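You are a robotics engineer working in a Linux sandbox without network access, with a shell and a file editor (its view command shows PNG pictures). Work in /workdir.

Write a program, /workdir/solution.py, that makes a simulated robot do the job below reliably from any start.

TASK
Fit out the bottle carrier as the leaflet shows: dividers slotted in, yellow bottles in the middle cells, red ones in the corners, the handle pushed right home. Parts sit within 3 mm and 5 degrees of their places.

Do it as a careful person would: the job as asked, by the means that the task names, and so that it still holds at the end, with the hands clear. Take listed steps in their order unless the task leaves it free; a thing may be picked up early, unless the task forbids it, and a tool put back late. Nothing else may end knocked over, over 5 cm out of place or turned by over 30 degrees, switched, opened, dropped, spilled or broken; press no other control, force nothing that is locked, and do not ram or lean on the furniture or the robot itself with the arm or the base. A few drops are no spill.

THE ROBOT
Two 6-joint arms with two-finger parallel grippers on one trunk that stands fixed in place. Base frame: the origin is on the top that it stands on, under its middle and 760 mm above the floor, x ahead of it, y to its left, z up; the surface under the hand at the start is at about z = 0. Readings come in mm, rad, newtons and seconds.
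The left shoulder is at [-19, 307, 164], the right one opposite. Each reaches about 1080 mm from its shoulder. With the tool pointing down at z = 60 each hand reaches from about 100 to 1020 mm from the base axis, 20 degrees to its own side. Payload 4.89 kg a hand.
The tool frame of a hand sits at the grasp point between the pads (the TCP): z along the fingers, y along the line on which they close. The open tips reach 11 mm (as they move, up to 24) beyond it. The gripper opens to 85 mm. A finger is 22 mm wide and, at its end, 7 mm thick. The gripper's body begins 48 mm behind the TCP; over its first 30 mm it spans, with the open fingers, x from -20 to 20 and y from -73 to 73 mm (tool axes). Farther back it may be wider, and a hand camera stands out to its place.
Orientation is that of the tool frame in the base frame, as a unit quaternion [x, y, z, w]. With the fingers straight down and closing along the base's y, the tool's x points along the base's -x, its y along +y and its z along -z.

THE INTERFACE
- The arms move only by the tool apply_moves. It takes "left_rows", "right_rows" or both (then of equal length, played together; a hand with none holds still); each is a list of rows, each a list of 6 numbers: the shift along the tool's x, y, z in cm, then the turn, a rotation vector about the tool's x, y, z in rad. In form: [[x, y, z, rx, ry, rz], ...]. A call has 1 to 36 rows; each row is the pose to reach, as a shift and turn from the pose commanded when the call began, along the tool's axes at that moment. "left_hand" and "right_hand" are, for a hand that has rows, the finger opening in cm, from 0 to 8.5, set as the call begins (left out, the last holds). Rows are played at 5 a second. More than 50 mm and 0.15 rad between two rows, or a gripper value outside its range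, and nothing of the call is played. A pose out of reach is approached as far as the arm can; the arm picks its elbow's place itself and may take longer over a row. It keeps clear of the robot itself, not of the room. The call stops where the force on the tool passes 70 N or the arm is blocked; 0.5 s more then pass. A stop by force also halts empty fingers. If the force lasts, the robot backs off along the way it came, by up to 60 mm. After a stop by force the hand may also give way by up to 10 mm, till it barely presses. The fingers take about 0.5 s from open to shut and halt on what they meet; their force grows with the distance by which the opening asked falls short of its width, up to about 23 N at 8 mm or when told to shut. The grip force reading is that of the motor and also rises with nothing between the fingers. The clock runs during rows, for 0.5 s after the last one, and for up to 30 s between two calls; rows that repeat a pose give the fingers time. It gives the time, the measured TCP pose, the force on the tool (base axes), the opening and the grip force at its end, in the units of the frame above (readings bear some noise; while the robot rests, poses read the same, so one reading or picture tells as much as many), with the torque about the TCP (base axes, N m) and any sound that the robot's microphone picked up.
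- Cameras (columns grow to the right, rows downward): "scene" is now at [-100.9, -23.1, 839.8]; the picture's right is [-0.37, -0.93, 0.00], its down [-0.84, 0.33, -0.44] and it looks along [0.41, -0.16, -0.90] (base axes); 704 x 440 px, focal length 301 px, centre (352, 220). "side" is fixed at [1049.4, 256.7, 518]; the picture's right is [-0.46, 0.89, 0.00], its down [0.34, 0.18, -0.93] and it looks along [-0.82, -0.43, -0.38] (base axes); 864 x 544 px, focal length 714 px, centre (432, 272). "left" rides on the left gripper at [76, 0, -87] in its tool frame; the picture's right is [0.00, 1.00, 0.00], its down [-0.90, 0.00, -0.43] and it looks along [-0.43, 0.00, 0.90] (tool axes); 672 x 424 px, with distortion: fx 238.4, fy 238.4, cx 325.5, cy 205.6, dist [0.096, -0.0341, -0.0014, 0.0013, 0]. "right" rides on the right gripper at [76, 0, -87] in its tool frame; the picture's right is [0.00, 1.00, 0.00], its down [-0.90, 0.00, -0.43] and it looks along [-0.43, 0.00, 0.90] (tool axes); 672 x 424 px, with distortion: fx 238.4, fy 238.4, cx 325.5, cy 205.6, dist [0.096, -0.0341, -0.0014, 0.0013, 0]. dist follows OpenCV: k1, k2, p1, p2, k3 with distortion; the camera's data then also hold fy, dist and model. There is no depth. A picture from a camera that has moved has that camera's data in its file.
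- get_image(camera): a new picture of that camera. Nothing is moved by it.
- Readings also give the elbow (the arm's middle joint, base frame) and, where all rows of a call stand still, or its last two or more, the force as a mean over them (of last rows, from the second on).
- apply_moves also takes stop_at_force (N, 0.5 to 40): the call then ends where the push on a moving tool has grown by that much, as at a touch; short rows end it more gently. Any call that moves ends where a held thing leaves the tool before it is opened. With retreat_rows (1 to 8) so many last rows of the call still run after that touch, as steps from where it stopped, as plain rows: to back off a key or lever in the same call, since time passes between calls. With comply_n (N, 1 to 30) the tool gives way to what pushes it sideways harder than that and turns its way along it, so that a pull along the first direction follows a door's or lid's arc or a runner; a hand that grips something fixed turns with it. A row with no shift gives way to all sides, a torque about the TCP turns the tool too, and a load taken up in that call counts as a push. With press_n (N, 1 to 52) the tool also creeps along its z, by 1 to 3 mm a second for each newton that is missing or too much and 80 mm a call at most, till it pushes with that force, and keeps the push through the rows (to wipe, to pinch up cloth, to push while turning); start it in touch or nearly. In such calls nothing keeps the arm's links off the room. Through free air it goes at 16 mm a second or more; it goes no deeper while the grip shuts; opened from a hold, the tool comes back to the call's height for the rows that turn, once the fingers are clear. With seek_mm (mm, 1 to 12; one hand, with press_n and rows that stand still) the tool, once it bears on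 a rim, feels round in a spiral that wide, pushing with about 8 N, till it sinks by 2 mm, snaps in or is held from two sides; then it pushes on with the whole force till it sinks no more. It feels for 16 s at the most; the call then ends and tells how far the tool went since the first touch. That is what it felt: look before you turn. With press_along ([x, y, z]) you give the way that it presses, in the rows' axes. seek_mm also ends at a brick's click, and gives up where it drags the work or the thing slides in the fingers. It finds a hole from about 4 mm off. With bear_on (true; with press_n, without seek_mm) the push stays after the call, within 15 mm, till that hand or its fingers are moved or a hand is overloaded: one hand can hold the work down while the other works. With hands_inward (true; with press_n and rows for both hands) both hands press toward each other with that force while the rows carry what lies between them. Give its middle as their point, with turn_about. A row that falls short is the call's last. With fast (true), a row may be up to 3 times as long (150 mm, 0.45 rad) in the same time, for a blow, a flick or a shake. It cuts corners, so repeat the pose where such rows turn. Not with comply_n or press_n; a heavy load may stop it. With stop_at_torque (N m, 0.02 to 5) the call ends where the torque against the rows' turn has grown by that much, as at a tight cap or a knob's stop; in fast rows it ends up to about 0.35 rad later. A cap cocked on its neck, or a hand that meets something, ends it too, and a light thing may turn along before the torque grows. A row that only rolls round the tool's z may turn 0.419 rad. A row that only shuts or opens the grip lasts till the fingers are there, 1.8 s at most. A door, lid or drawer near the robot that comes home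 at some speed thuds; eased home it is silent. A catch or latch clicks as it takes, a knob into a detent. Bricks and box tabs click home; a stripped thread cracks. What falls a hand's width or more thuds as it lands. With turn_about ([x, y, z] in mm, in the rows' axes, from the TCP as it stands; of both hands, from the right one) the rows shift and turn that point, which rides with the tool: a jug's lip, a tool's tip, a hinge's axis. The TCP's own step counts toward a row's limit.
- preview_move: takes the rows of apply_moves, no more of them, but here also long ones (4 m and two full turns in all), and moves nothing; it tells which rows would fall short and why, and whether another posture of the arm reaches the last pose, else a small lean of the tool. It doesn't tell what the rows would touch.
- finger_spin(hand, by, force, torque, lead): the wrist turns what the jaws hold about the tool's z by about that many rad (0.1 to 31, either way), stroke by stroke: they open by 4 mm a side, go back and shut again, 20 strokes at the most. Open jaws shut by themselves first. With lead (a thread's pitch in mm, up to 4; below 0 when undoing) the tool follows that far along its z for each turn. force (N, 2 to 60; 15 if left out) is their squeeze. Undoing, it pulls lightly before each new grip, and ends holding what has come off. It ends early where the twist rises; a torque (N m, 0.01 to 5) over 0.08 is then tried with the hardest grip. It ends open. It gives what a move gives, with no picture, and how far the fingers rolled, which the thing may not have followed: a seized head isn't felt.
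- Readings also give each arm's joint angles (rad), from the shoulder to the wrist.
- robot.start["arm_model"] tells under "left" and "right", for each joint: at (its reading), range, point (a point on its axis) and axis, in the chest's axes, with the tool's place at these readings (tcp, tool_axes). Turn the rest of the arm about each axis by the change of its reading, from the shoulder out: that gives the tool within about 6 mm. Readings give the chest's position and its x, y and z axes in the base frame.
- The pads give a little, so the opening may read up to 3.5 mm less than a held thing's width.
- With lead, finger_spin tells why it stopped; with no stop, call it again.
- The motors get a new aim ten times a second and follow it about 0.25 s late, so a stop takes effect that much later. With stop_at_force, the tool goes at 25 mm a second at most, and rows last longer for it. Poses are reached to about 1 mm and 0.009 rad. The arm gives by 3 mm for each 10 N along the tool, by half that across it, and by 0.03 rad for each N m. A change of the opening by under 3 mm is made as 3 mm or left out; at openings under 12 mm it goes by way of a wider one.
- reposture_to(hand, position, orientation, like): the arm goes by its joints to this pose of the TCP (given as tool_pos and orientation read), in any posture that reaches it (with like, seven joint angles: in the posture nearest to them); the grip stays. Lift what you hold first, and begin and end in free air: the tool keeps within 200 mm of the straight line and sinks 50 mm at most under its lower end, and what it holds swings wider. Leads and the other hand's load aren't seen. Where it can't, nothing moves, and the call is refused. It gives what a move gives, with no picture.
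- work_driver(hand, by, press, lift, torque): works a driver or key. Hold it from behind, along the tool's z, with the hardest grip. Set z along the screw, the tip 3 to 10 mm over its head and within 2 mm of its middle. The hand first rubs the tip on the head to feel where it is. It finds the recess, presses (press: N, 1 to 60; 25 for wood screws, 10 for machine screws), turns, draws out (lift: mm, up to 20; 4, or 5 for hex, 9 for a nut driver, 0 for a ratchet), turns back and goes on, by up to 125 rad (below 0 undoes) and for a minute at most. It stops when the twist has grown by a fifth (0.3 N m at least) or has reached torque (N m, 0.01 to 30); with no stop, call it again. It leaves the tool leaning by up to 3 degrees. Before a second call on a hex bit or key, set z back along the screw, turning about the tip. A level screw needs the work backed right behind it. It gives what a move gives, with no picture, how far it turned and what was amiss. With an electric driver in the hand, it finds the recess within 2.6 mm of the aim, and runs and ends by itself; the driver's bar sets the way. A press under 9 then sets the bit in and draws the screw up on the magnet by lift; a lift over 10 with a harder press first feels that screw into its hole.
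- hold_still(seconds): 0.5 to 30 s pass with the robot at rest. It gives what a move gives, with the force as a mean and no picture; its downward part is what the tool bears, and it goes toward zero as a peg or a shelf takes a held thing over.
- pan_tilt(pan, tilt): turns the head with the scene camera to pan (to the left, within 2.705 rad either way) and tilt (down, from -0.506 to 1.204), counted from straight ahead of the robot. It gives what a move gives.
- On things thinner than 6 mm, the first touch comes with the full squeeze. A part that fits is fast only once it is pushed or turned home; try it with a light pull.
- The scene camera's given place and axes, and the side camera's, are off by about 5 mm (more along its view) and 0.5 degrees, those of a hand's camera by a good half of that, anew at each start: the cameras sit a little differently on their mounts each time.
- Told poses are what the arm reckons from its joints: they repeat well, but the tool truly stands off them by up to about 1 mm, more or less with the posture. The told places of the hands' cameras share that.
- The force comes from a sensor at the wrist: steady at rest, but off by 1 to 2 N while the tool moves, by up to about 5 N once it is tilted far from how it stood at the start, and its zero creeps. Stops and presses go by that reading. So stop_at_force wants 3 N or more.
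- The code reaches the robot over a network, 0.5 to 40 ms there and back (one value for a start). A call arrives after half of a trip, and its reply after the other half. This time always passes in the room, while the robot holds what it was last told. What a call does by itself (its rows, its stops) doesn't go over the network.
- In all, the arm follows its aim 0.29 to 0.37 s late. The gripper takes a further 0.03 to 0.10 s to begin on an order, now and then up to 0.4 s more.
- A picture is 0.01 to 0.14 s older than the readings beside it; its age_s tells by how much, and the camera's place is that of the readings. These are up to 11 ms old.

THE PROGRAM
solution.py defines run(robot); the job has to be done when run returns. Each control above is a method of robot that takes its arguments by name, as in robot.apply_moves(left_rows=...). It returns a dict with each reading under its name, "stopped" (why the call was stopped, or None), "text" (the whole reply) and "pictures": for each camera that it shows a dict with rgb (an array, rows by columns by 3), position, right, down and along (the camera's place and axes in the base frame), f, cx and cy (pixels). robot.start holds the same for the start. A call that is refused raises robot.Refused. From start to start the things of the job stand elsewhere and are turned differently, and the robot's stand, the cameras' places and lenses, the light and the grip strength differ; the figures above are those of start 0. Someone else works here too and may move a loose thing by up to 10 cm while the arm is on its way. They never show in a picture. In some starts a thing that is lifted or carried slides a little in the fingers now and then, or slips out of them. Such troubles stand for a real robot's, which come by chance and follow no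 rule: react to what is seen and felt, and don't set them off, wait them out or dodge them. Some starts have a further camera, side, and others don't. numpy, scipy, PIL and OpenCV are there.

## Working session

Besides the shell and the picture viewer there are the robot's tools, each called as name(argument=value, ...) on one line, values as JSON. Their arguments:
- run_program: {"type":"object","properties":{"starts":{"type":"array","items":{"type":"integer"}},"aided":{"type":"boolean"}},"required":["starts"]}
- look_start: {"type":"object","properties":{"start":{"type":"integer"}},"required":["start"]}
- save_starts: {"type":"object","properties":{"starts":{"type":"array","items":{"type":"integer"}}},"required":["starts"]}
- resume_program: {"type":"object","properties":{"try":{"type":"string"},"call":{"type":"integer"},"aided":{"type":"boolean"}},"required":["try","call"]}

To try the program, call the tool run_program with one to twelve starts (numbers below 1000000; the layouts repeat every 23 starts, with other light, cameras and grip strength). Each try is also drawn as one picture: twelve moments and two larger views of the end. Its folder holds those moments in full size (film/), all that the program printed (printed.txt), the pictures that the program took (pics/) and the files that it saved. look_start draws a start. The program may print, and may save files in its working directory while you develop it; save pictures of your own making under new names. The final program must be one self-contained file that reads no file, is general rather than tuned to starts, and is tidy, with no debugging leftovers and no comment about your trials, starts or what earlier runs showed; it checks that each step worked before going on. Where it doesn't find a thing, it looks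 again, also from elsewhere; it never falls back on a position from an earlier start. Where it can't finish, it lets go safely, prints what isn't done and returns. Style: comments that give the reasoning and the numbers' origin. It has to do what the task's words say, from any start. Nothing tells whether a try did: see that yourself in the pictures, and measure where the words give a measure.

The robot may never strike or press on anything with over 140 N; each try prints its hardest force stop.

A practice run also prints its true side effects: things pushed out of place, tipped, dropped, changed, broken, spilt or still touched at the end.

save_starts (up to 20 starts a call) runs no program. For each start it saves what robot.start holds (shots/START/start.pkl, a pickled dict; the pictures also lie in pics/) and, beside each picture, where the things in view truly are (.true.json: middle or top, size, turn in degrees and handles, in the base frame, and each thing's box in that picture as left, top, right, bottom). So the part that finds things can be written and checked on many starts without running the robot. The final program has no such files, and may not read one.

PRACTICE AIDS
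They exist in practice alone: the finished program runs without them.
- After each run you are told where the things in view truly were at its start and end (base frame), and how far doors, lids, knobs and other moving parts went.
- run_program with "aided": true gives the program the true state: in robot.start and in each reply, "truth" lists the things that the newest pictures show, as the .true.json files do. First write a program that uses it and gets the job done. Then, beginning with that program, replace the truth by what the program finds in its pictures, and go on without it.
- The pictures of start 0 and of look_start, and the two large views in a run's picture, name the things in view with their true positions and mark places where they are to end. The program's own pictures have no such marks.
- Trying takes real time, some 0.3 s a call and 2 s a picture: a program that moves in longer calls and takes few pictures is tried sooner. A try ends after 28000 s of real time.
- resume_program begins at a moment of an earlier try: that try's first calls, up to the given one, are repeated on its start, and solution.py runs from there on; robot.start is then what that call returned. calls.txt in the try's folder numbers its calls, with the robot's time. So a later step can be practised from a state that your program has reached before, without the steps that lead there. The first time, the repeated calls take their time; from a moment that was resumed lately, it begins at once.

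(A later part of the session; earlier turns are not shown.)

```bash
cd /workdir; cat src/i_job.py
```

```text
# ------------------------------------------------------------------ the job

ATTEMPTS = 12
GENTLE, FIRM = 8.0, 20.0        # N; the force sensor is off by up to 5 N while the arm moves
# How far a part may lie otherwise in the fingers, along and about the tool's axes: if it has not slid, if it has,
# and if it has slid far. The flat pads fix three of the six.
SLIDES = [(2, 0.8, 3, 0.5, 3, 0.4), (6, 0.8, 10, 0.5, 8, 0.4), (15, 0.8, 28, 0.5, 22, 0.4)]
# The same for a bottle, about its cap. Hanging from that it slides only along its axis, and it tilts only at a touch.
# Till then the grip tells its tilt better than a picture, which may be 2 degrees off.
HANGS = [(1.5, 1.5, 4, 0, 0, 0), (1.5, 1.5, 25, 0, 0, 0), (1.5, 1.5, 25, 0, 9, 0)]
# The width of a part's opening beyond its own, which is the stride of a search for it, and how far off (mm, degrees)
# the part may be measured though it is where it should be. Along their axes turned parts are measured badly.
STRIDE = {"long": 1.0, "short": 1.0, "bottle": 2.0, "handle": 4.0}
LEEWAY = {"long": (2.5, 2), "short": (2.5, 2), "bottle": (8, 4), "handle": (6, 4)}
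# The tries at one leg of a way: strides aside along the part's x and y, and the force at which it stops. A divider
# whose corner lands on a wall turns in the fingers from about 6 N on.
TRIES = [(0, 0, 6), (-1, 0, 6), (1, 0, 6), (0, 1, 7), (0, -1, 7), (-2, 0, 7), (2, 0, 7), (0, 0, 12)]


def name(kind, colour):
    return f"{kind} divider" if kind in SHEET_SIZE else f"{colour} {kind}" if colour else kind


class Job:
    def __init__(self, robot):
        self.body = Body(robot)
        self.scene = Scene(self.body)
        self.origin = None      # where the part in hand was taken from
        self.hold = None        # how it is held
        self.touched = False    # and whether it has met anything since
        self.spots = []         # where bottles have stood: known to be flat

    # ---------------------------------------------------------- taking a part

    def hands_for(self, part):
        """The hand on the part's side of the carrier comes first."""
        return HANDS if middle(part)[1] > self.scene.carrier.pose[1, 3] else HANDS[::-1]

    def reach(self, part, plan, hold):
        """Come down on a part in two stages with a look before each, as it may have been moved."""
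        body, hand = self.body, plan.hand

        def give_up(reason):
            body.shunned.append(goal)       # another grip gives another view and another way
            raise Mishap(reason)

        goal = part.pose @ plan.hold
        if body.travel(hand, descent(goal)[0], hold.opening):
            give_up("the hand did not get over it")
        for stage in (poised, partial(poised, distance=hold.feel)):
            if not self.scene.review(hand, part):
                give_up("it is not where it was")
            expected, goal = goal, part.pose @ plan.hold
            if max(gap(expected, goal)) > 15:
                raise Mishap("it has been moved")
            if body.room(hand, [poised(goal, distance) for distance in (0, 25, 55, 90)], hold.opening, but=[part], ground=-5) < 0:
                give_up("something is in the hand's way")
            if body.go(hand, raised(poised(goal), body.aim[hand][2, 3]), stage(goal), touch=GENTLE) and not hold.feel:
                give_up("the fingers met something on their way down")
        if hold.feel:
            body.go(hand, poised(goal, -hold.feel), step=3, touch=5)
            part.pose = body.tool(hand) @ inverse(plan.hold)

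    def take(self, part, plan, hold):
        self.reach(part, plan, hold)
        self.shut(part, plan, hold)
        if self.move(plan.hand, lifted(part.kind, self.origin), step=12):
            raise Mishap("it caught on something while it was lifted")

    def shut(self, part, plan, hold):
        self.body.grip(plan.hand, 0)
        if abs(self.body.width(plan.hand) - hold.width) > 3.5:
            raise Mishap("the fingers did not close on it")
        # The pads centre the part and set it square, wherever the pictures had it. In their plane it is held as it stood.
        off = inverse(part.pose @ plan.hold) @ self.body.tool(plan.hand)
        grip = plan.hold @ pose(off[:3, 3] * (1, 0, 1), rotation(rotation_vector(off) * Y))
        self.body.load[plan.hand], self.origin, self.hold, self.touched = (part, grip), part.pose, hold, False

    # ---------------------------------------------------------- carrying it

    def check_held(self, hand, trouble):
        if trouble == "lost" or self.body.width(hand) < 2.5:
            self.body.load[hand][0].pose, self.body.load[hand] = self.origin, None
            raise Mishap("it slipped from the fingers")
        self.touched |= trouble == "touched"
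        return trouble

    def move(self, hand, *poses, **how):
        """Bring the part in hand through these poses. Returns as Body.play does."""
        return self.check_held(hand, self.body.go(hand, *(T @ self.body.load[hand][1] for T in poses), **how))

    def carry(self, hand, where):
        """A bottle that is dropped stays upright up to 360 mm/s, a divider only up to 50, and the handle rolls on.
        So these two go at the 25 mm/s of a guarded move."""
        part, grip = self.body.load[hand]
        if self.check_held(hand, self.body.travel(hand, where @ grip, touch=None if part.kind == "bottle" else FIRM)):
            raise Mishap("it could not be carried over")

    def held_pose(self, hand):
        return self.body.tool(hand) @ inverse(self.body.load[hand][1])

    def measure_load(self, hand, view):
        """Find how the part lies in the fingers now. Tells whether it was seen."""
        part, tool = self.body.load[hand][0], self.body.tool(hand)
        fit = partial(Fit, [view], part, self.scene.things)
        if self.hold is HOLDS["bottle"]:
            y, z = tool[:3, 1], part.pose[:3, 2]
            cap = pose(place(part.pose, (0, 0, (CAP_FOOT + BOTTLE_HEIGHT) / 2)), np.array([cross(y, z), y, z]).T)
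            best = likelier(fit(HANGS[0], cap), fit(HANGS[1], cap), 0.06)
            best = likelier(best, fit(HANGS[2], cap), 0.05) if self.touched else best
            found = in_view(best)       # its edges are faint from above, but the fingers' width vouches for it
        else:
            pads = tool @ shift(0, 0, 8)
            best = likelier(fit(SLIDES[0], pads, search=False), fit(SLIDES[1], pads), 0.05)
            best = best if plain(best) else likelier(best, fit(SLIDES[2], pads), 0.08)
            found = seen(best)
        if found:
            part.pose = best.pose
            self.body.load[hand] = (part, inverse(best.pose) @ tool)
        return found

    def sight(self, hand):
        """Measure the part in hand and the carrier in one picture, so that the camera's own error cancels.

        Tells of each whether it was seen."""
        view = self.scene.look(hand)
        return self.measure_load(hand, view), self.scene.follow(view, self.scene.carrier)

    def passable(self, hand, way):
        """Whether the hand, as it holds the part now, has the reach and the room for a way."""
        body, load = self.body, self.body.load[hand]
        path = [self.scene.carrier.pose @ T @ load[1] for T in way]
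        return body.arms[hand].reaches(path, spare=0.8) and body.room(hand, path, body.width(hand), load, fitting=True) >= 0

    def arrive(self, hand, way):
        """Bring the part to where its way begins, following the carrier if it has been moved.

        Returns the way, spun about the part's axis if that or a slide in the fingers has made it necessary."""
        carrier = self.scene.carrier
        for _ in range(4):
            expected = carrier.pose
            self.carry(hand, expected @ way[0])
            found = self.sight(hand)
            if not all(found):
                self.move(hand, shift(0, 0, 100) @ expected @ way[0])
                found = np.logical_or(found, self.sight(hand))
            for spin in sorted(self.hold.spins, key=abs):
                spun = [T @ turn(Z, spin) for T in way]
                if self.passable(hand, spun):
                    break
            else:
                raise Mishap("its way has become too tight")
            way = spun
            if all(found) and not spin and max(gap(expected, carrier.pose)) < 6:
                return way
        raise Mishap("the carrier is not where it was" if found[0] else "it cannot be seen in the fingers")

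    def leg(self, hand, start, goal, home):
        """One leg of a way, checked by sight. If the part is stopped short, it is drawn back and tried a little aside.

        A leg that brings the part home is firmer, and creeps on past its goal until it meets the stop.
        Returns the step aside with which it got through."""
        part, carrier = self.body.load[hand][0], self.scene.carrier
        stations, first = straight(start, goal, 41), carrier.pose
        past = pose((LEEWAY[part.kind][0] + 2) * unit((goal - start)[:3, 3])) @ goal
        for attempt, (x, y, force) in enumerate(TRIES):
            frame, aside = carrier.pose, shift(STRIDE[part.kind] * x, STRIDE[part.kind] * y)
            if attempt:
                self.move(hand, frame @ start @ aside, touch=FIRM, twist=4)
            stopped = self.move(hand, frame @ start @ aside, frame @ goal @ aside, touch=force * (1 + home), twist=4)
            if home:
                stopped = stopped or self.move(hand, frame @ past @ aside, step=2, touch=GENTLE)
                # A stop at the right depth tells more than a picture, in which little of a sunken part shows.
                if stopped and close(self.held_pose(hand), frame @ goal @ aside, LEEWAY[part.kind]):
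                    return aside
            if stopped == "short":
                raise Mishap("its way has become too tight")
            # A touch may have pushed the carrier. From before the handle's hole only the head sees enough of it.
            if not self.sight(hand)[1] and stopped and not self.scene.follow(self.scene.look("scene"), carrier):
                raise Mishap("the carrier is not where it was")
            if max(gap(first, carrier.pose)) > 18:
                raise Mishap("the carrier has been moved")
            if close(part.pose, carrier.pose @ goal @ aside, LEEWAY[part.kind]):
                return aside
            reached = min(stations, key=lambda T: sum(gap(carrier.pose @ T, part.pose)))
            start = next(T for T in stations if sum(gap(T, reached)) < 14)
        raise Mishap("it did not go into its opening")

    def advance(self, hand, way, home):
        """Along a way in the carrier's frame; if that fails, out again along it."""
        for k in range(1, len(way)):
            frame = self.scene.carrier.pose
            try:
                aside = self.leg(hand, way[k - 1], way[k], home and k == len(way) - 1)
                way = [T @ aside for T in way]
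            except Mishap:
                if self.body.load[hand]:
                    self.move(hand, *(frame @ T for T in way[k - 1::-1]), touch=FIRM, twist=4)
                raise

    # ---------------------------------------------------------- letting go of it

    def release(self, hand):
        part = self.body.load[hand][0]
        part.pose, self.body.load[hand] = self.held_pose(hand), None
        self.body.grip(hand, self.hold.release)

    def rise(self, hand):
        self.body.go(hand, over(self.body.aim[hand], 30), step=25)

    def set_down(self, hand, where):
        """Lower the part in hand onto a free spot, and let go of it once it rests on something."""
        part = self.body.load[hand][0]
        self.carry(hand, lifted(part.kind, where))
        for height in (25, -8):
            self.measure_load(hand, self.scene.look(hand))
            if self.move(hand, raised(where, self.held_pose(hand)[2, 3]), shift(0, 0, height) @ where, touch=GENTLE):
                break
        self.release(hand)
        part.pose = where
        # Off the part the way the fingers came onto it, then back along them: a leaning hand must not brush it as it rises.
        off = pose(10 * (where @ inverse(self.origin))[:3, 2]) @ self.body.aim[hand]
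        self.body.go(hand, off, off @ shift(0, 0, -50), step=20)
        self.rise(hand)

    def let_go(self):
        """Put back whatever is in a hand, or else down where the hand is, and lift both hands clear."""
        for hand in HANDS:
            for back in (True, False):
                try:
                    if self.body.load[hand]:
                        here = self.held_pose(hand)
                        self.move(hand, lifted(self.body.load[hand][0].kind, here, CLEAR, 0), step=20)
                        self.set_down(hand, self.origin if back else raised(here, self.origin[2, 3]))
                except (Mishap, Stuck, self.body.robot.Refused) as mishap:
                    print(f"While putting a part back: {mishap}.")
            if self.body.tool(hand)[2, 3] < CLEAR + 25 and not self.body.load[hand]:
                self.body.grip(hand, min(self.body.width(hand) + 15, 85))
                self.rise(hand)

    # ---------------------------------------------------------- the steps

    def no_room(self, purpose):
        """With no other grip left, those that have failed before get another chance."""
        self.body.shunned.clear()
        return Mishap(f"there is no room to {purpose}")

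    def turn_over(self, part, hold, ways):
        """Take a part and set it down at the end of one of the ways. Tells whether there was room to do so."""
        _, plan = choose(self.body, self.hands_for(part), part, hold, np.eye(4), ways)
        if plan:
            self.take(part, plan, hold)
            self.set_down(plan.hand, plan.way[-1])
        return bool(plan)

    def drag(self, part, spot):
        """Slide a lying divider to a spot under two finger tips, which hold it better than the table does.

        It is turned a little, too, so that a further attempt has other grips to choose from."""
        hold, across = HOLDS["pressed " + part.kind], pose(spot) @ turn(Z, 20) @ pose(middle(part) * (-1, -1, 0))
        _, plan = choose(self.body, self.hands_for(part), part, hold, np.eye(4), [[part.pose, across @ part.pose]], carried=False)
        if plan:
            self.reach(part, plan, hold)
            pressed = shift(0, 0, -1.5) @ self.body.tool(plan.hand)     # about 5 N, by the arm's give
            self.body.go(plan.hand, pressed, across @ pressed, step=8)
            part.pose = across @ part.pose
            self.rise(plan.hand)
        return bool(plan)

    def stand_up(self, part):
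        """Put a fallen part back on its foot: before the carrier, or a bottle also where another one stood."""
        spots = list(place(raised(self.scene.carrier.pose, 0), [(0, 165, 0), (60, 165, 0), (-60, 165, 0)]))
        if part.kind == "bottle":
            return self.turn_over(part, HOLDS["fallen bottle"], ways_down("bottle", self.spots + spots, self.scene.besides(part)))
        upended = HOLDS["upended " + part.kind]
        ways = [way for way in ways_onto_end(part.kind, self.scene.carrier.pose)
                if any(merit(self.body, hand, descent(way[-1] @ grip), upended.opening, part) > 4
                       for hand in HANDS for grip in upended.grips)]
        upend = partial(self.turn_over, part, HOLDS["fallen " + part.kind], ways)
        roomiest = min(spots, key=lambda spot: abs(spot[1] + 50))    # there a leaning hand is between leaflet and tableware
        if not (on_end(part) or upend() or (self.drag(part, roomiest) and upend())):
            return False
        return self.turn_over(part, upended, ways_down(part.kind, spots, self.scene.besides(part)))

    def pick(self, kind, colour, seat):
        """The handiest loose part of its sort, and a plan to bring it to its seat."""
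        carrier = self.scene.carrier
        parts = [part for part in self.scene.loose() if (part.kind, part.colour) == (kind, colour)]
        if not parts:
            raise Mishap("it was not found")
        if kind != "handle" and not any(map(upright, parts)) and not self.stand_up(parts[0]):
            raise self.no_room("stand it up")
        most, best = -np.inf, None
        for part in sorted(parts, key=lambda part: -middle(part)[0]):     # the front row first, which frees the way for the rest
            if most < AMPLE - 6 and (kind == "handle" or upright(part)):
                ways = open_ways(kind, seat, carrier.pose, self.scene.besides(part))
                score, plan = choose(self.body, self.hands_for(part), part, HOLDS[kind], carrier.pose, ways)
                if score > most:
                    most, best = score, (part, plan)
        if not best:
            raise self.no_room("take it and bring it to its place")
        return best

    def put_in(self, kind, colour, seat):
        """Bring a part into its seat, or the handle half way. Returns the hand that did it."""
        part, plan = self.pick(kind, colour, seat)
        self.take(part, plan, HOLDS[kind])
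        if kind == "bottle":
            self.spots.append(self.origin[:3, 3])
        self.advance(plan.hand, self.arrive(plan.hand, plan.way), home=kind != "handle")
        self.release(plan.hand)
        self.rise(plan.hand)
        self.body.things.remove(part)
        return plan.hand

    def press(self, nearer, spot, force):
        """Press on a spot with shut fingers. Tells how far above it they came to rest, or None if there is no room."""
        body = self.body
        pads = [spot @ hand_down((0, 0, tip_reach(0)), yaw) for yaw in range(0, 360, 30)]
        for hand in (nearer, OTHER[nearer]):
            free = [T for T in pads if body.room(hand, [shift(0, 0, z) @ T for z in (10, 60, 140)], 0) > 5]
            pad = min(free, key=lambda T: abs(body.arms[hand].joints(T)[5] - body.joints(hand)[5]), default=None)
            if free and not body.travel(hand, over(pad), 0):
                body.go(hand, shift(0, 0, -6) @ pad, touch=force)
                height = body.tool(hand)[2, 3] - pad[2, 3]
                self.rise(hand)
                return height
        return None

    def press_down(self, hand, kind, seat):
        """Feel for a divider's top in its middle. One that is wedged too high is pressed at both ends, which frees it."""
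        length, height = SHEET_SIZE[kind]
        for share, force in ((0, 12), (0.35, 25), (-0.35, 25), (0, 30)):
            # The carrier stands on the table, whose height the arm knows better than any camera.
            high = self.press(hand, raised(self.scene.carrier.pose, 0) @ seat @ shift(share * length, 0, height), force)
            if share == 0 and high is not None and high < 2:
                return high > -3
        raise Mishap("it is stuck above its place")

    def overlooks(self):
        """Tool poses high over the carrier: across it, and along it with the camera over the place of the handle's knob."""
        where = self.scene.carrier.pose
        return [hand_down(place(where, (u, 0, 300)), heading(where[:3, 0]) + yaw, 10) for u, yaw in ((15, 90), (50, 180))]

    def push_home(self, hand):
        """Take the half-threaded handle again inside the carrier, and push it through the second hole up to its knob.

        Tells whether it was found in the first hole."""
        body, scene, hold = self.body, self.scene, HOLDS["threaded handle"]
        views = scene.look_from(hand, self.overlooks())
        if not views or not scene.follow(views[0], scene.carrier):
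            raise Mishap("the carrier is not where it was")
        # It may have tipped in the hole, whose play allows 10 degrees, and after a mishap it may be anywhere along it.
        hole = scene.carrier.pose @ shift((END_INNER + END_OUTER) / 2, 0, HOLE_HEIGHT)
        fits = [Fit(views, Thing("handle", scene.carrier.pose @ threaded(u)), scene.things, (20, 1, 1, 0, 11, 11), hole)
                for u in (BALANCED + 40, BALANCED, BALANCED - 40, HOME + 10)]
        # Its wood shows little against the carrier's, but the knob's green leaves no doubt.
        fits = [fit for fit in fits if any(shows_colour(view, fit.thing, fit.pose) for view in views)]
        if not fits:
            return False
        fit = max(fits, key=lambda fit: fit.support)
        part, tip = Thing("handle", fit.pose), place(inverse(scene.carrier.pose), fit.pose[:3, 3])[0]
        _, plan = choose(body, [hand], part, hold, scene.carrier.pose, ways_in("threaded handle", None), carried=False)
        if not plan:
            raise self.no_room("take it again")
        goal = part.pose @ plan.hold
        if body.travel(hand, poised(goal, 70), hold.opening) or body.go(hand, goal, touch=GENTLE):
            body.shunned.append(goal)
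            raise Mishap("the fingers met something on their way down")
        self.shut(part, plan, hold)
        level = shift(max(tip, HOME + 2) - plan.way[0][0, 3]) @ plan.way[0]
        try:
            self.advance(hand, [level, *(T for T in plan.way if T[0, 3] < level[0, 3])], home=True)
        finally:
            if body.load[hand]:
                self.release(hand)
                self.rise(hand)
        return True

    def shows(self, hand, part):
        """Whether a part is seen in its seat: from where the hand is, or else from over the carrier."""
        scene, seat = self.scene, inverse(self.scene.carrier.pose) @ part.pose
        for T in (None, *self.overlooks()):
            if T is None or not self.body.travel(hand, T):
                view = scene.look(hand)
                scene.follow(view, scene.carrier)
                part.pose = scene.carrier.pose @ seat
                fit = Fit([view], part, scene.things, (5, 5, 5, 0, 0, 0), pose(middle(part)))
                # The task allows 3 mm. A bottle's cell keeps it within that, but it is measured about 1.5 mm worse.
                near = np.linalg.norm((fit.pose - part.pose)[:2, 3]) < (4.5 if part.kind == "bottle" else 3)
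                if near and seen(fit) and shows_colour(view, part, fit.pose):
                    return True
        return False

    def settle(self, hand, kind, colour, seat):
        """Finish a part that is in or on its seat, and check it. Tells whether it is in its place now."""
        part = Thing(kind, self.scene.carrier.pose @ seat, colour)
        if kind in SHEET_SIZE:
            there = self.press_down(hand, kind, seat)
        else:
            there = (kind == "bottle" or self.push_home(hand)) and self.shows(hand, part)
        if there:
            self.scene.things.append(part)
            self.scene.seats[part] = seat
        return there

    def step(self, steps):
        """Do the first of these steps. Returns the index of the one that got done."""
        kind, colour, seat = steps[0]
        for attempt in range(ATTEMPTS):
            try:
                # A part that is gone after a mishap may have dropped into its seat, or into another one for its sort.
                for index, step in enumerate(steps):
                    if attempt and step[:2] == (kind, colour) and self.scene.missing(kind, colour) and self.settle("left", *step):
                        return index
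                if self.settle(self.put_in(kind, colour, seat), kind, colour, seat):
                    return 0
                raise Mishap("it is not in its place")
            except (Mishap, self.body.robot.Refused) as mishap:
                print(f"The {name(kind, colour)}: {mishap}. Looking again.")
            self.let_go()
            self.scene.survey()
        raise Stuck(f"the {name(kind, colour)} could not be put in")


def run(robot):
    job = Job(robot)
    left = list(STEPS)
    try:
        job.scene.survey(first=True)
        while left:
            left.pop(job.step(left))
        for hand in HANDS:
            job.body.park(hand)
    except (Stuck, robot.Refused) as trouble:
        print(f"Stopped: {trouble}.")
        job.let_go()
    print("Not done: " + ", ".join(name(*step[:2]) for step in left) + "." if left else "The carrier is fitted out.")
```

```bash
cd /workdir; cat src/a_geometry.py src/b_parts.py src/c_arm.py
```

```text
from collections import namedtuple
from functools import cached_property, lru_cache, partial
from itertools import combinations_with_replacement, islice, product

import cv2
import numpy as np
from scipy.spatial import ConvexHull
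from scipy.spatial.distance import cdist
from scipy.spatial.transform import Rotation

# ------------------------------------------------------------------ poses
# A pose is a 4 x 4 matrix in mm; angles are in degrees unless they are rotation vectors.

X, Y, Z = np.eye(3)


def unit(v):
    v = np.asarray(v, float)
    return v / np.maximum(np.linalg.norm(v, axis=-1, keepdims=True), 1e-12)


def cross(a, b):
    return np.array([a[1] * b[2] - a[2] * b[1], a[2] * b[0] - a[0] * b[2], a[0] * b[1] - a[1] * b[0]])


def pose(position=(0, 0, 0), axes=np.eye(3)):
    T = np.eye(4)
    T[:3, :3], T[:3, 3] = axes, position
    return T


def shift(x=0.0, y=0.0, z=0.0):
    return pose((x, y, z))


def rotation(vector):
    return cv2.Rodrigues(np.array(vector, float))[0]


def rotation_vector(R):
    return Rotation.from_matrix(R[:3, :3]).as_rotvec()


def turn(axis, degrees):
    return pose(axes=rotation(unit(axis) * np.radians(degrees)))


def inverse(T):
    # Not by transposing: that would triple the rounding error each time that a pose is refitted about its own axes.
    return np.linalg.inv(T)


def place(T, points):
    return np.asarray(points, float) @ T[:3, :3].T + T[:3, 3]


def heading(v):
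    return np.degrees(np.arctan2(v[1], v[0]))


def angle_between(a, b):
    return np.degrees(np.arccos(np.clip(unit(a) @ unit(b), -1, 1)))


def gap(A, B):
    """How far apart two poses are: (mm, degrees)."""
    return np.linalg.norm(A[:3, 3] - B[:3, 3]), np.degrees(np.linalg.norm(rotation_vector(A[:3, :3].T @ B[:3, :3])))


def close(A, B, limits):
    return np.all(np.less(gap(A, B), limits))


def hand_down(position, yaw=0.0, lean=0.0, roll=0.0):
    """Fingers down. At yaw 0 they close along y and the camera is on the -x side; lean > 0 lifts the camera."""
    return pose(position) @ turn(Z, yaw) @ turn(Y, 180 + lean) @ turn(X, roll)


# ------------------------------------------------------------------ shapes


class Solid:
    """A convex body, as its face planes (n . p + d <= 0 inside) and its corners."""

    def __init__(self, corners):
        hull = ConvexHull(corners)
        self.corners = np.asarray(corners, float)[hull.vertices]
        self.planes = np.unique(hull.equations.round(6) + 0.0, axis=0)
        # Planes that only touch its edges and corners make distances nearly exact there, too.
        normals = self.planes[:, :3]
        if len(normals) <= 10:
            sums = np.array([sum(some) for count in (2, 3) for some in combinations_with_replacement(normals, count)])
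            normals = np.unique(unit(sums[np.linalg.norm(sums, axis=1) > 0.1]).round(6) + 0.0, axis=0)
        self.bounds = np.c_[normals, -(normals @ self.corners.T).max(1)]
        self.middle = (self.corners.min(0) + self.corners.max(0)) / 2
        self.radius = np.linalg.norm(self.corners - self.middle, axis=1).max()

    def distance(self, points):
        """Never more than the true distance; below zero inside."""
        return (points @ self.bounds[:, :3].T + self.bounds[:, 3]).max(-1)

    def hides(self, eye, points, skin):
        """Which points lie behind this body, grown by skin, as seen from the eye."""
        rays = points - eye
        start = self.planes[:, :3] @ eye + self.planes[:, 3] - skin
        rate = rays @ self.planes[:, :3].T
        rate[np.abs(rate) < 1e-9] = 1e-9
        crossing = -start / rate
        enter = np.where(rate < 0, crossing, 0).max(1)
        leave = np.where(rate > 0, crossing, 1).min(1)
        return np.maximum(enter, 0) < np.minimum(leave, 1)


def box(xs, ys, zs):
    return Solid([(x, y, z) for x in xs for y in ys for z in zs])


def lathe(profile, sides=12):
    """A convex body of revolution about z from (radius, z) pairs; its flats touch the true surface."""
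    a = np.arange(sides) * 2 * np.pi / sides
    return Solid([(r / np.cos(np.pi / sides) * c, r / np.cos(np.pi / sides) * s, z)
                  for r, z in profile for c, s in zip(np.cos(a), np.sin(a))])
# ------------------------------------------------------------------ the parts
# All sizes were measured on the parts themselves. Each part's origin is the middle of its foot, its x runs
# along its length. The handle's origin is its tip, and its z runs towards the knob.

FLOOR = 8.0             # top of the carrier's bottom
WALL_TOP = 82.0
END_INNER, END_OUTER, END_TOP = 96.0, 106.0, 220.0
HALF_INNER, HALF_OUTER = 63.0, 71.0
END_SHAPE = [(71, 0), (71, 82), (22, 179.5), (22, 212), (14, 220)]  # an end board's half width over its height
HOLE_HEIGHT = 199.0
CELL = 66.0             # 60 mm cell + 6 mm divider
SHEET, CHAMFER = 6.0, 2.0
SLOT_WIDTH, SLOT_DEPTH = 7.0, 38.0
SHEET_SIZE = {"long": (191.0, 75.0), "short": (125.0, 92.0)}
SLOTS = {"long": (-CELL / 2, CELL / 2), "short": (0.0,)}
BOTTLE_RADIUS, BOTTLE_HEIGHT, CAP_RADIUS, CAP_FOOT, LIQUID_TOP = 28.0, 165.0, 15.4, 150.0, 108.0
ROD_RADIUS, ROD_LENGTH, KNOB_RADIUS, HANDLE_LENGTH = 8.0, 224.0, 13.0, 242.0
BOARD_TOP = 14.0        # the two boards on which the parts are laid out
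CLIP_TOP = 38.0         # of the clips in which the dividers stand
CRADLE = 31.0           # height of the handle's axis on its board

# Turned shapes as (radius, z) from bottom to top. Above its filling the bottle's glass hardly shows.
FILLING = [(25, 0), (BOTTLE_RADIUS, 3), (BOTTLE_RADIUS, 86), (24, 97), (19.4, LIQUID_TOP)]
CAP = [(CAP_RADIUS, CAP_FOOT), (CAP_RADIUS, BOTTLE_HEIGHT)]
ROD = [(ROD_RADIUS - 3, 0), (ROD_RADIUS, 3), (ROD_RADIUS, ROD_LENGTH)]
KNOB = [(KNOB_RADIUS, ROD_LENGTH), (KNOB_RADIUS, HANDLE_LENGTH - 4), (KNOB_RADIUS - 4, HANDLE_LENGTH)]
TURNED = {"bottle": (FILLING, CAP), "handle": (ROD, KNOB)}
# Seen from its side, as when it lies, none of the glass shows: the outline is that of the filling alone.
BARE_FILLING = [(25.8, 4), (26.8, 10), (26.8, 85), *FILLING[3:]]


def carrier_solids():
    solids = [box((-END_INNER, END_INNER), (-HALF_INNER, HALF_INNER), (0, FLOOR))]
    for s in (-1, 1):
        xs = (s * END_INNER, s * END_OUTER)
        solids.append(box((-END_INNER, END_INNER), (s * HALF_INNER, s * HALF_OUTER), (0, WALL_TOP)))
        solids.append(Solid([(x, t * y, z) for x in xs for t in (-1, 1) for y, z in END_SHAPE[:3]]))
        solids.append(Solid([(x, t * y, z) for x in xs for t in (-1, 1) for y, z in END_SHAPE[2:]]))
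    return solids


def leaves(kind):
    """A divider's stretches between its slots, each as the (x, z) of its eight corners, anticlockwise from the foot."""
    length, height = SHEET_SIZE[kind]
    cuts = [-length / 2, *(slot + s * SLOT_WIDTH / 2 for slot in SLOTS[kind] for s in (-1, 1)), length / 2]
    return [[(a + CHAMFER, 0), (b - CHAMFER, 0), (b, CHAMFER), (b, height - CHAMFER), (b - CHAMFER, height),
             (a + CHAMFER, height), (a, height - CHAMFER), (a, CHAMFER)] for a, b in zip(cuts[::2], cuts[1::2])]


def sheet_solids(kind):
    height = SHEET_SIZE[kind][1]
    web = (0, height - SLOT_DEPTH) if kind == "long" else (SLOT_DEPTH, height - CHAMFER)
    return [*(Solid([(x, s * SHEET / 2, z) for x, z in leaf for s in (-1, 1)]) for leaf in leaves(kind)),
            box((SLOTS[kind][0] - SLOT_WIDTH, SLOTS[kind][-1] + SLOT_WIDTH), (-SHEET / 2, SHEET / 2), web)]


SOLIDS = {
    "carrier": carrier_solids(),
    "long": sheet_solids("long"),
    "short": sheet_solids("short"),
    "bottle": [lathe([(28, 0), (28, 90), (24, 108), (14, 136)]), lathe([(16, 136), (16, BOTTLE_HEIGHT)])],
    "handle": [lathe(ROD), lathe(KNOB)],
    # The trunk's foot and the head's mast. Then bounds for what is not measured: the wall on the left, and at the
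    # table's far side the leaflet, which leans back on its easel, and the tableware.
    "fixtures": [box((-130, 80), (-60, 60), (0, 115)),
                 Solid([(x + dx, dy, z) for x, z in ((0, 100), (-110, 900)) for dx in (-25, 25) for dy in (-25, 25)]),
                 box((-800, 1200), (620, 900), (0, 1300)),
                 Solid([(x, y, z) for x, z in ((490, 70), (585, 270), (700, 270), (700, 70)) for y in (-900, -150)]),
                 box((525, 700), (45, 620), (0, 95)), box((555, 700), (170, 620), (0, 215))],
}
# What blocks the view: the same bodies, but of turned parts only a core that leaves their own outline free.
OPAQUE = SOLIDS | {kind: [lathe([(0.92 * r, z) for r, z in shape]) for shape in shapes] for kind, shapes in TURNED.items()}
OPAQUE["fixtures"] = SOLIDS["fixtures"][:1]     # not the mast, as the head's camera sits on its top


class Thing:
    """Something that has been located."""

    def __init__(self, kind, where, colour=None):
        self.kind, self.pose, self.colour = kind, where, colour


def middle(thing):
    corners = np.vstack([solid.corners for solid in SOLIDS[thing.kind]])
    return place(thing.pose, (corners.min(0) + corners.max(0)) / 2)


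def upright(thing):
    return angle_between(thing.pose[:3, 2], Z) < 10


def on_end(thing):
    return thing.kind in SHEET_SIZE and abs(thing.pose[2, 0]) > 0.9
# ------------------------------------------------------------------ the arms

HANDS = ("left", "right")
SIDE = {"left": 1, "right": -1}
OTHER = {"left": "right", "right": "left"}


def beads(a, b, radius, spacing):
    """Balls (x, y, z, radius) in a row from a to b."""
    n = max(2, int(np.ceil(np.linalg.norm(np.subtract(b, a)) / spacing)) + 1)
    return np.c_[np.linspace(a, b, n), np.full(n, radius)]


def place_balls(T, balls):
    return np.c_[place(T, balls[:, :3]), balls[:, 3]]


def lowest(balls):
    return (balls[:, 2] - balls[:, 3]).min()


def tip_reach(opening):
    """How far the finger tips reach beyond the TCP: 24 mm shut, 11 mm open."""
    return 24 - 13 * (opening / 85) ** 2.5


def finger_balls(opening):
    """The two finger tips: 22 mm wide, 7 mm thick at the end and 14 mm thick from 6 mm further up."""
    tip, w = tip_reach(opening), opening / 2
    rows = [beads((x, s * (w + 3.5), tip - 3), (x, s * (w + 3.5), tip - 35), 3.5, 6) for s in (-1, 1) for x in (-7.5, 0, 7.5)]
    rows += [beads((0, s * (w + 8), tip - 12), (0, s * (w + 8), tip - 40), 7, 7) for s in (-1, 1)]
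    return np.vstack(rows)


def hand_balls(opening):
    """The gripper behind its finger tips, with the camera on +x and the plug housing on -x."""
    tip, w = tip_reach(opening), opening / 2
    knuckle = np.array([0, 57 + 9 * (opening / 85) ** 0.7, -66 - 22 * opening / 85])
    rows = []
    for s in (-1, 1):
        mirror = np.array([1, s, 1])
        for x in (-7, 7):
            rows.append(beads(mirror * (x, w + 8, tip - 46), mirror * (x, w + 24, tip - 51), 8, 8))
            rows.append(beads(mirror * (1.5 * x, w + 12, tip - 52), mirror * (1.5 * x, 16, -76), 10, 10))
            rows.append(beads(mirror * (x, w + 26, tip - 52), mirror * knuckle + (x, 0, 0), 8, 9))
            rows.append(beads(mirror * (1.8 * x, 4, -62), mirror * (1.8 * x, 14, -62), 9, 10))
        rows.append(beads(mirror * knuckle, mirror * (0, 30, -90), 10, 10))
        rows.append(beads(mirror * (0, 8, -68), mirror * (0, 26, -92), 19, 12))
        rows.append(beads((-46, 6 * s, -95), (-46, 6 * s, -115), 14, 10))
        rows.append(beads((76, 5 * s, -100), (87, 5 * s, -104), 17, 10))
        rows.append(beads((20, 20 * s, -118), (-20, 20 * s, -118), 15, 13))
    rows += [beads((35, 0, -124), (72, 0, -108), 9, 10), beads((0, 0, -135), (0, 0, -200), 39, 16)]
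    return np.vstack(rows)


@lru_cache(maxsize=None)
def gripper_balls(opening):
    return np.vstack([finger_balls(opening), hand_balls(opening)])


def sheet_balls(size):
    return np.vstack([beads((3 - size[0] / 2, 0, z), (size[0] / 2 - 3, 0, z), 3, 9) for z in np.linspace(3, size[1] - 3, 4)])


PART_BALLS = {
    "long": sheet_balls(SHEET_SIZE["long"]),
    "short": sheet_balls(SHEET_SIZE["short"]),
    "bottle": np.vstack([beads((0, 0, 28), (0, 0, 88), 28, 12), beads((0, 0, 120), (0, 0, 150), 16, 10),
                         [(21 * np.cos(a), 21 * np.sin(a), 7, 7) for a in np.arange(12) * np.pi / 6]]),
    "handle": np.vstack([beads((0, 0, 8), (0, 0, ROD_LENGTH), ROD_RADIUS, 10), [(0, 0, 231, KNOB_RADIUS)]]),
}


class Arm:
    """Kinematics of one arm in its usual posture (elbow up, wrist ahead), sized from robot.start["arm_model"]."""

    def __init__(self, hand, model, chest):
        self.side = SIDE[hand]
        points, axes = np.array(model["point"]), np.array(model["axis"])
        self.base = points[0] + chest
        self.range = np.delete(np.array(model["range"]), 2, axis=0)
        across = unit(axes[1])
        self.upper = np.linalg.norm(np.cross(points[3] - points[1], across))
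        self.fore = np.linalg.norm(np.cross(points[4] - points[3], across))
        self.shoulder_out, self.fore_out, self.wrist_out = (abs((points[k] - points[0]) @ across) for k in (1, 4, 5))
        self.wrist = abs((points[6] - points[5]) @ axes[5])
        self.hand = abs((np.array(model["tcp"]) - points[5]) @ axes[6])

    def frame(self, pan):
        """The arm's forward direction and the direction in which its shoulder stands out."""
        h = -self.side * pan
        return np.array([np.cos(h), np.sin(h), 0]), self.side * np.array([np.sin(h), -np.cos(h), 0])

    def joints(self, T, spare=0.4):
        """The six joint angles for this tool pose, or None where it is out of reach or near a joint's end.

        spare scales the margins: plans ask for all of them, so that small corrections later stay within reach."""
        along = T[:3, 2]
        centre = T[:3, 3] - self.hand * along - self.base
        reach = np.hypot(*centre[:2])
        if reach < self.wrist_out + 25 * spare:
            return None
        pan = -self.side * np.arctan2(centre[1], centre[0]) - np.arcsin(self.wrist_out / reach)
        ahead, out = self.frame(pan)
        if abs(along @ out) > 1 - 0.07 * spare:     # up to 20 degrees from the wrist's singular posture
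            return None
        link = unit(-self.side * cross(along, out))
        forward, up = (centre - self.wrist * link) @ ahead, centre[2] - self.wrist * link[2]
        cosine = (forward ** 2 + up ** 2 - self.upper ** 2 - self.fore ** 2) / (2 * self.upper * self.fore)
        if abs(cosine) > 1 - 0.05 * spare:          # up to 18 degrees from a straight or folded elbow
            return None
        elbow = np.arccos(cosine)
        lift = np.arctan2(forward, up) - np.arctan2(self.fore * np.sin(elbow), self.upper + self.fore * cosine)
        pitch = lift + elbow - np.arctan2(link @ ahead, link[2]) + np.pi / 2
        roll = -self.side * np.arctan2(T[:3, 1] @ link, -T[:3, 0] @ link)
        q = np.array([pan, lift, elbow, pitch, np.arccos(along @ out), roll])
        return q if np.all((q > self.range[:, 0] + 0.08 * spare) & (q < self.range[:, 1] - 0.08 * spare)) else None

    def reaches(self, poses, spare):
        return all(self.joints(T, spare) is not None for T in poses)

    def skeleton(self, q):
        """The direction in which the shoulder stands out, the elbow, the forearm's end and the wrist link's direction."""
        ahead, out = self.frame(q[0])
        elbow = self.base + self.upper * (np.sin(q[1]) * ahead + np.cos(q[1]) * Z)
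        end = elbow + self.fore * (np.sin(q[1] + q[2]) * ahead + np.cos(q[1] + q[2]) * Z)
        slope = q[1] + q[2] - q[3] + np.pi / 2
        return out, elbow, end, np.sin(slope) * ahead + np.cos(slope) * Z

    def tool(self, q):
        out, _, end, link = self.skeleton(q)
        along = np.cos(q[4]) * out - self.side * np.sin(q[4]) * cross(out, link)
        y = -self.side * np.sin(q[5]) * link - np.cos(q[5]) * cross(along, link)
        return pose(end + self.wrist_out * out + self.wrist * link + self.hand * along, np.array([cross(y, along), y, along]).T)

    def links(self, q):
        """Balls that cover the arm (radii of a UR5e's housings): foot to elbow, and forearm to wrist."""
        out, elbow, end, link = self.skeleton(q)
        wrist = end + self.wrist_out * out
        inner = [beads(self.base * (1, 1, 0) + 60 * Z, self.base + 15 * Z, 64, 40),
                 beads(self.base, self.base + (self.shoulder_out + 20) * out, 62, 25),
                 beads(self.base + self.shoulder_out * out, elbow + self.shoulder_out * out, 52, 40),
                 beads(elbow + 15 * out, elbow + (self.shoulder_out + 10) * out, 60, 40)]
        outer = [beads(elbow + self.fore_out * out, end + self.fore_out * out, 42, 35),
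                 beads(end - 15 * out, wrist, 43, 30), beads(wrist - 15 * link, wrist + self.wrist * link, 43, 30)]
        return np.vstack(inner), np.vstack(outer)


def clearance(balls, things, beyond=60.0):
    """The least distance from the balls to the things; beyond where all are farther."""
    least = beyond
    for thing in things:
        local = (balls[:, :3] - thing.pose[:3, 3]) @ thing.pose[:3, :3]
        for solid in SOLIDS[thing.kind]:
            near = np.linalg.norm(local - solid.middle, axis=1) - balls[:, 3] - solid.radius < least
            if near.any():
                least = min(least, (solid.distance(local[near]) - balls[near, 3]).min())
    return least


def ball_gap(a, b):
    return (cdist(a[:, :3], b[:, :3]) - a[:, None, 3] - b[None, :, 3]).min()
```

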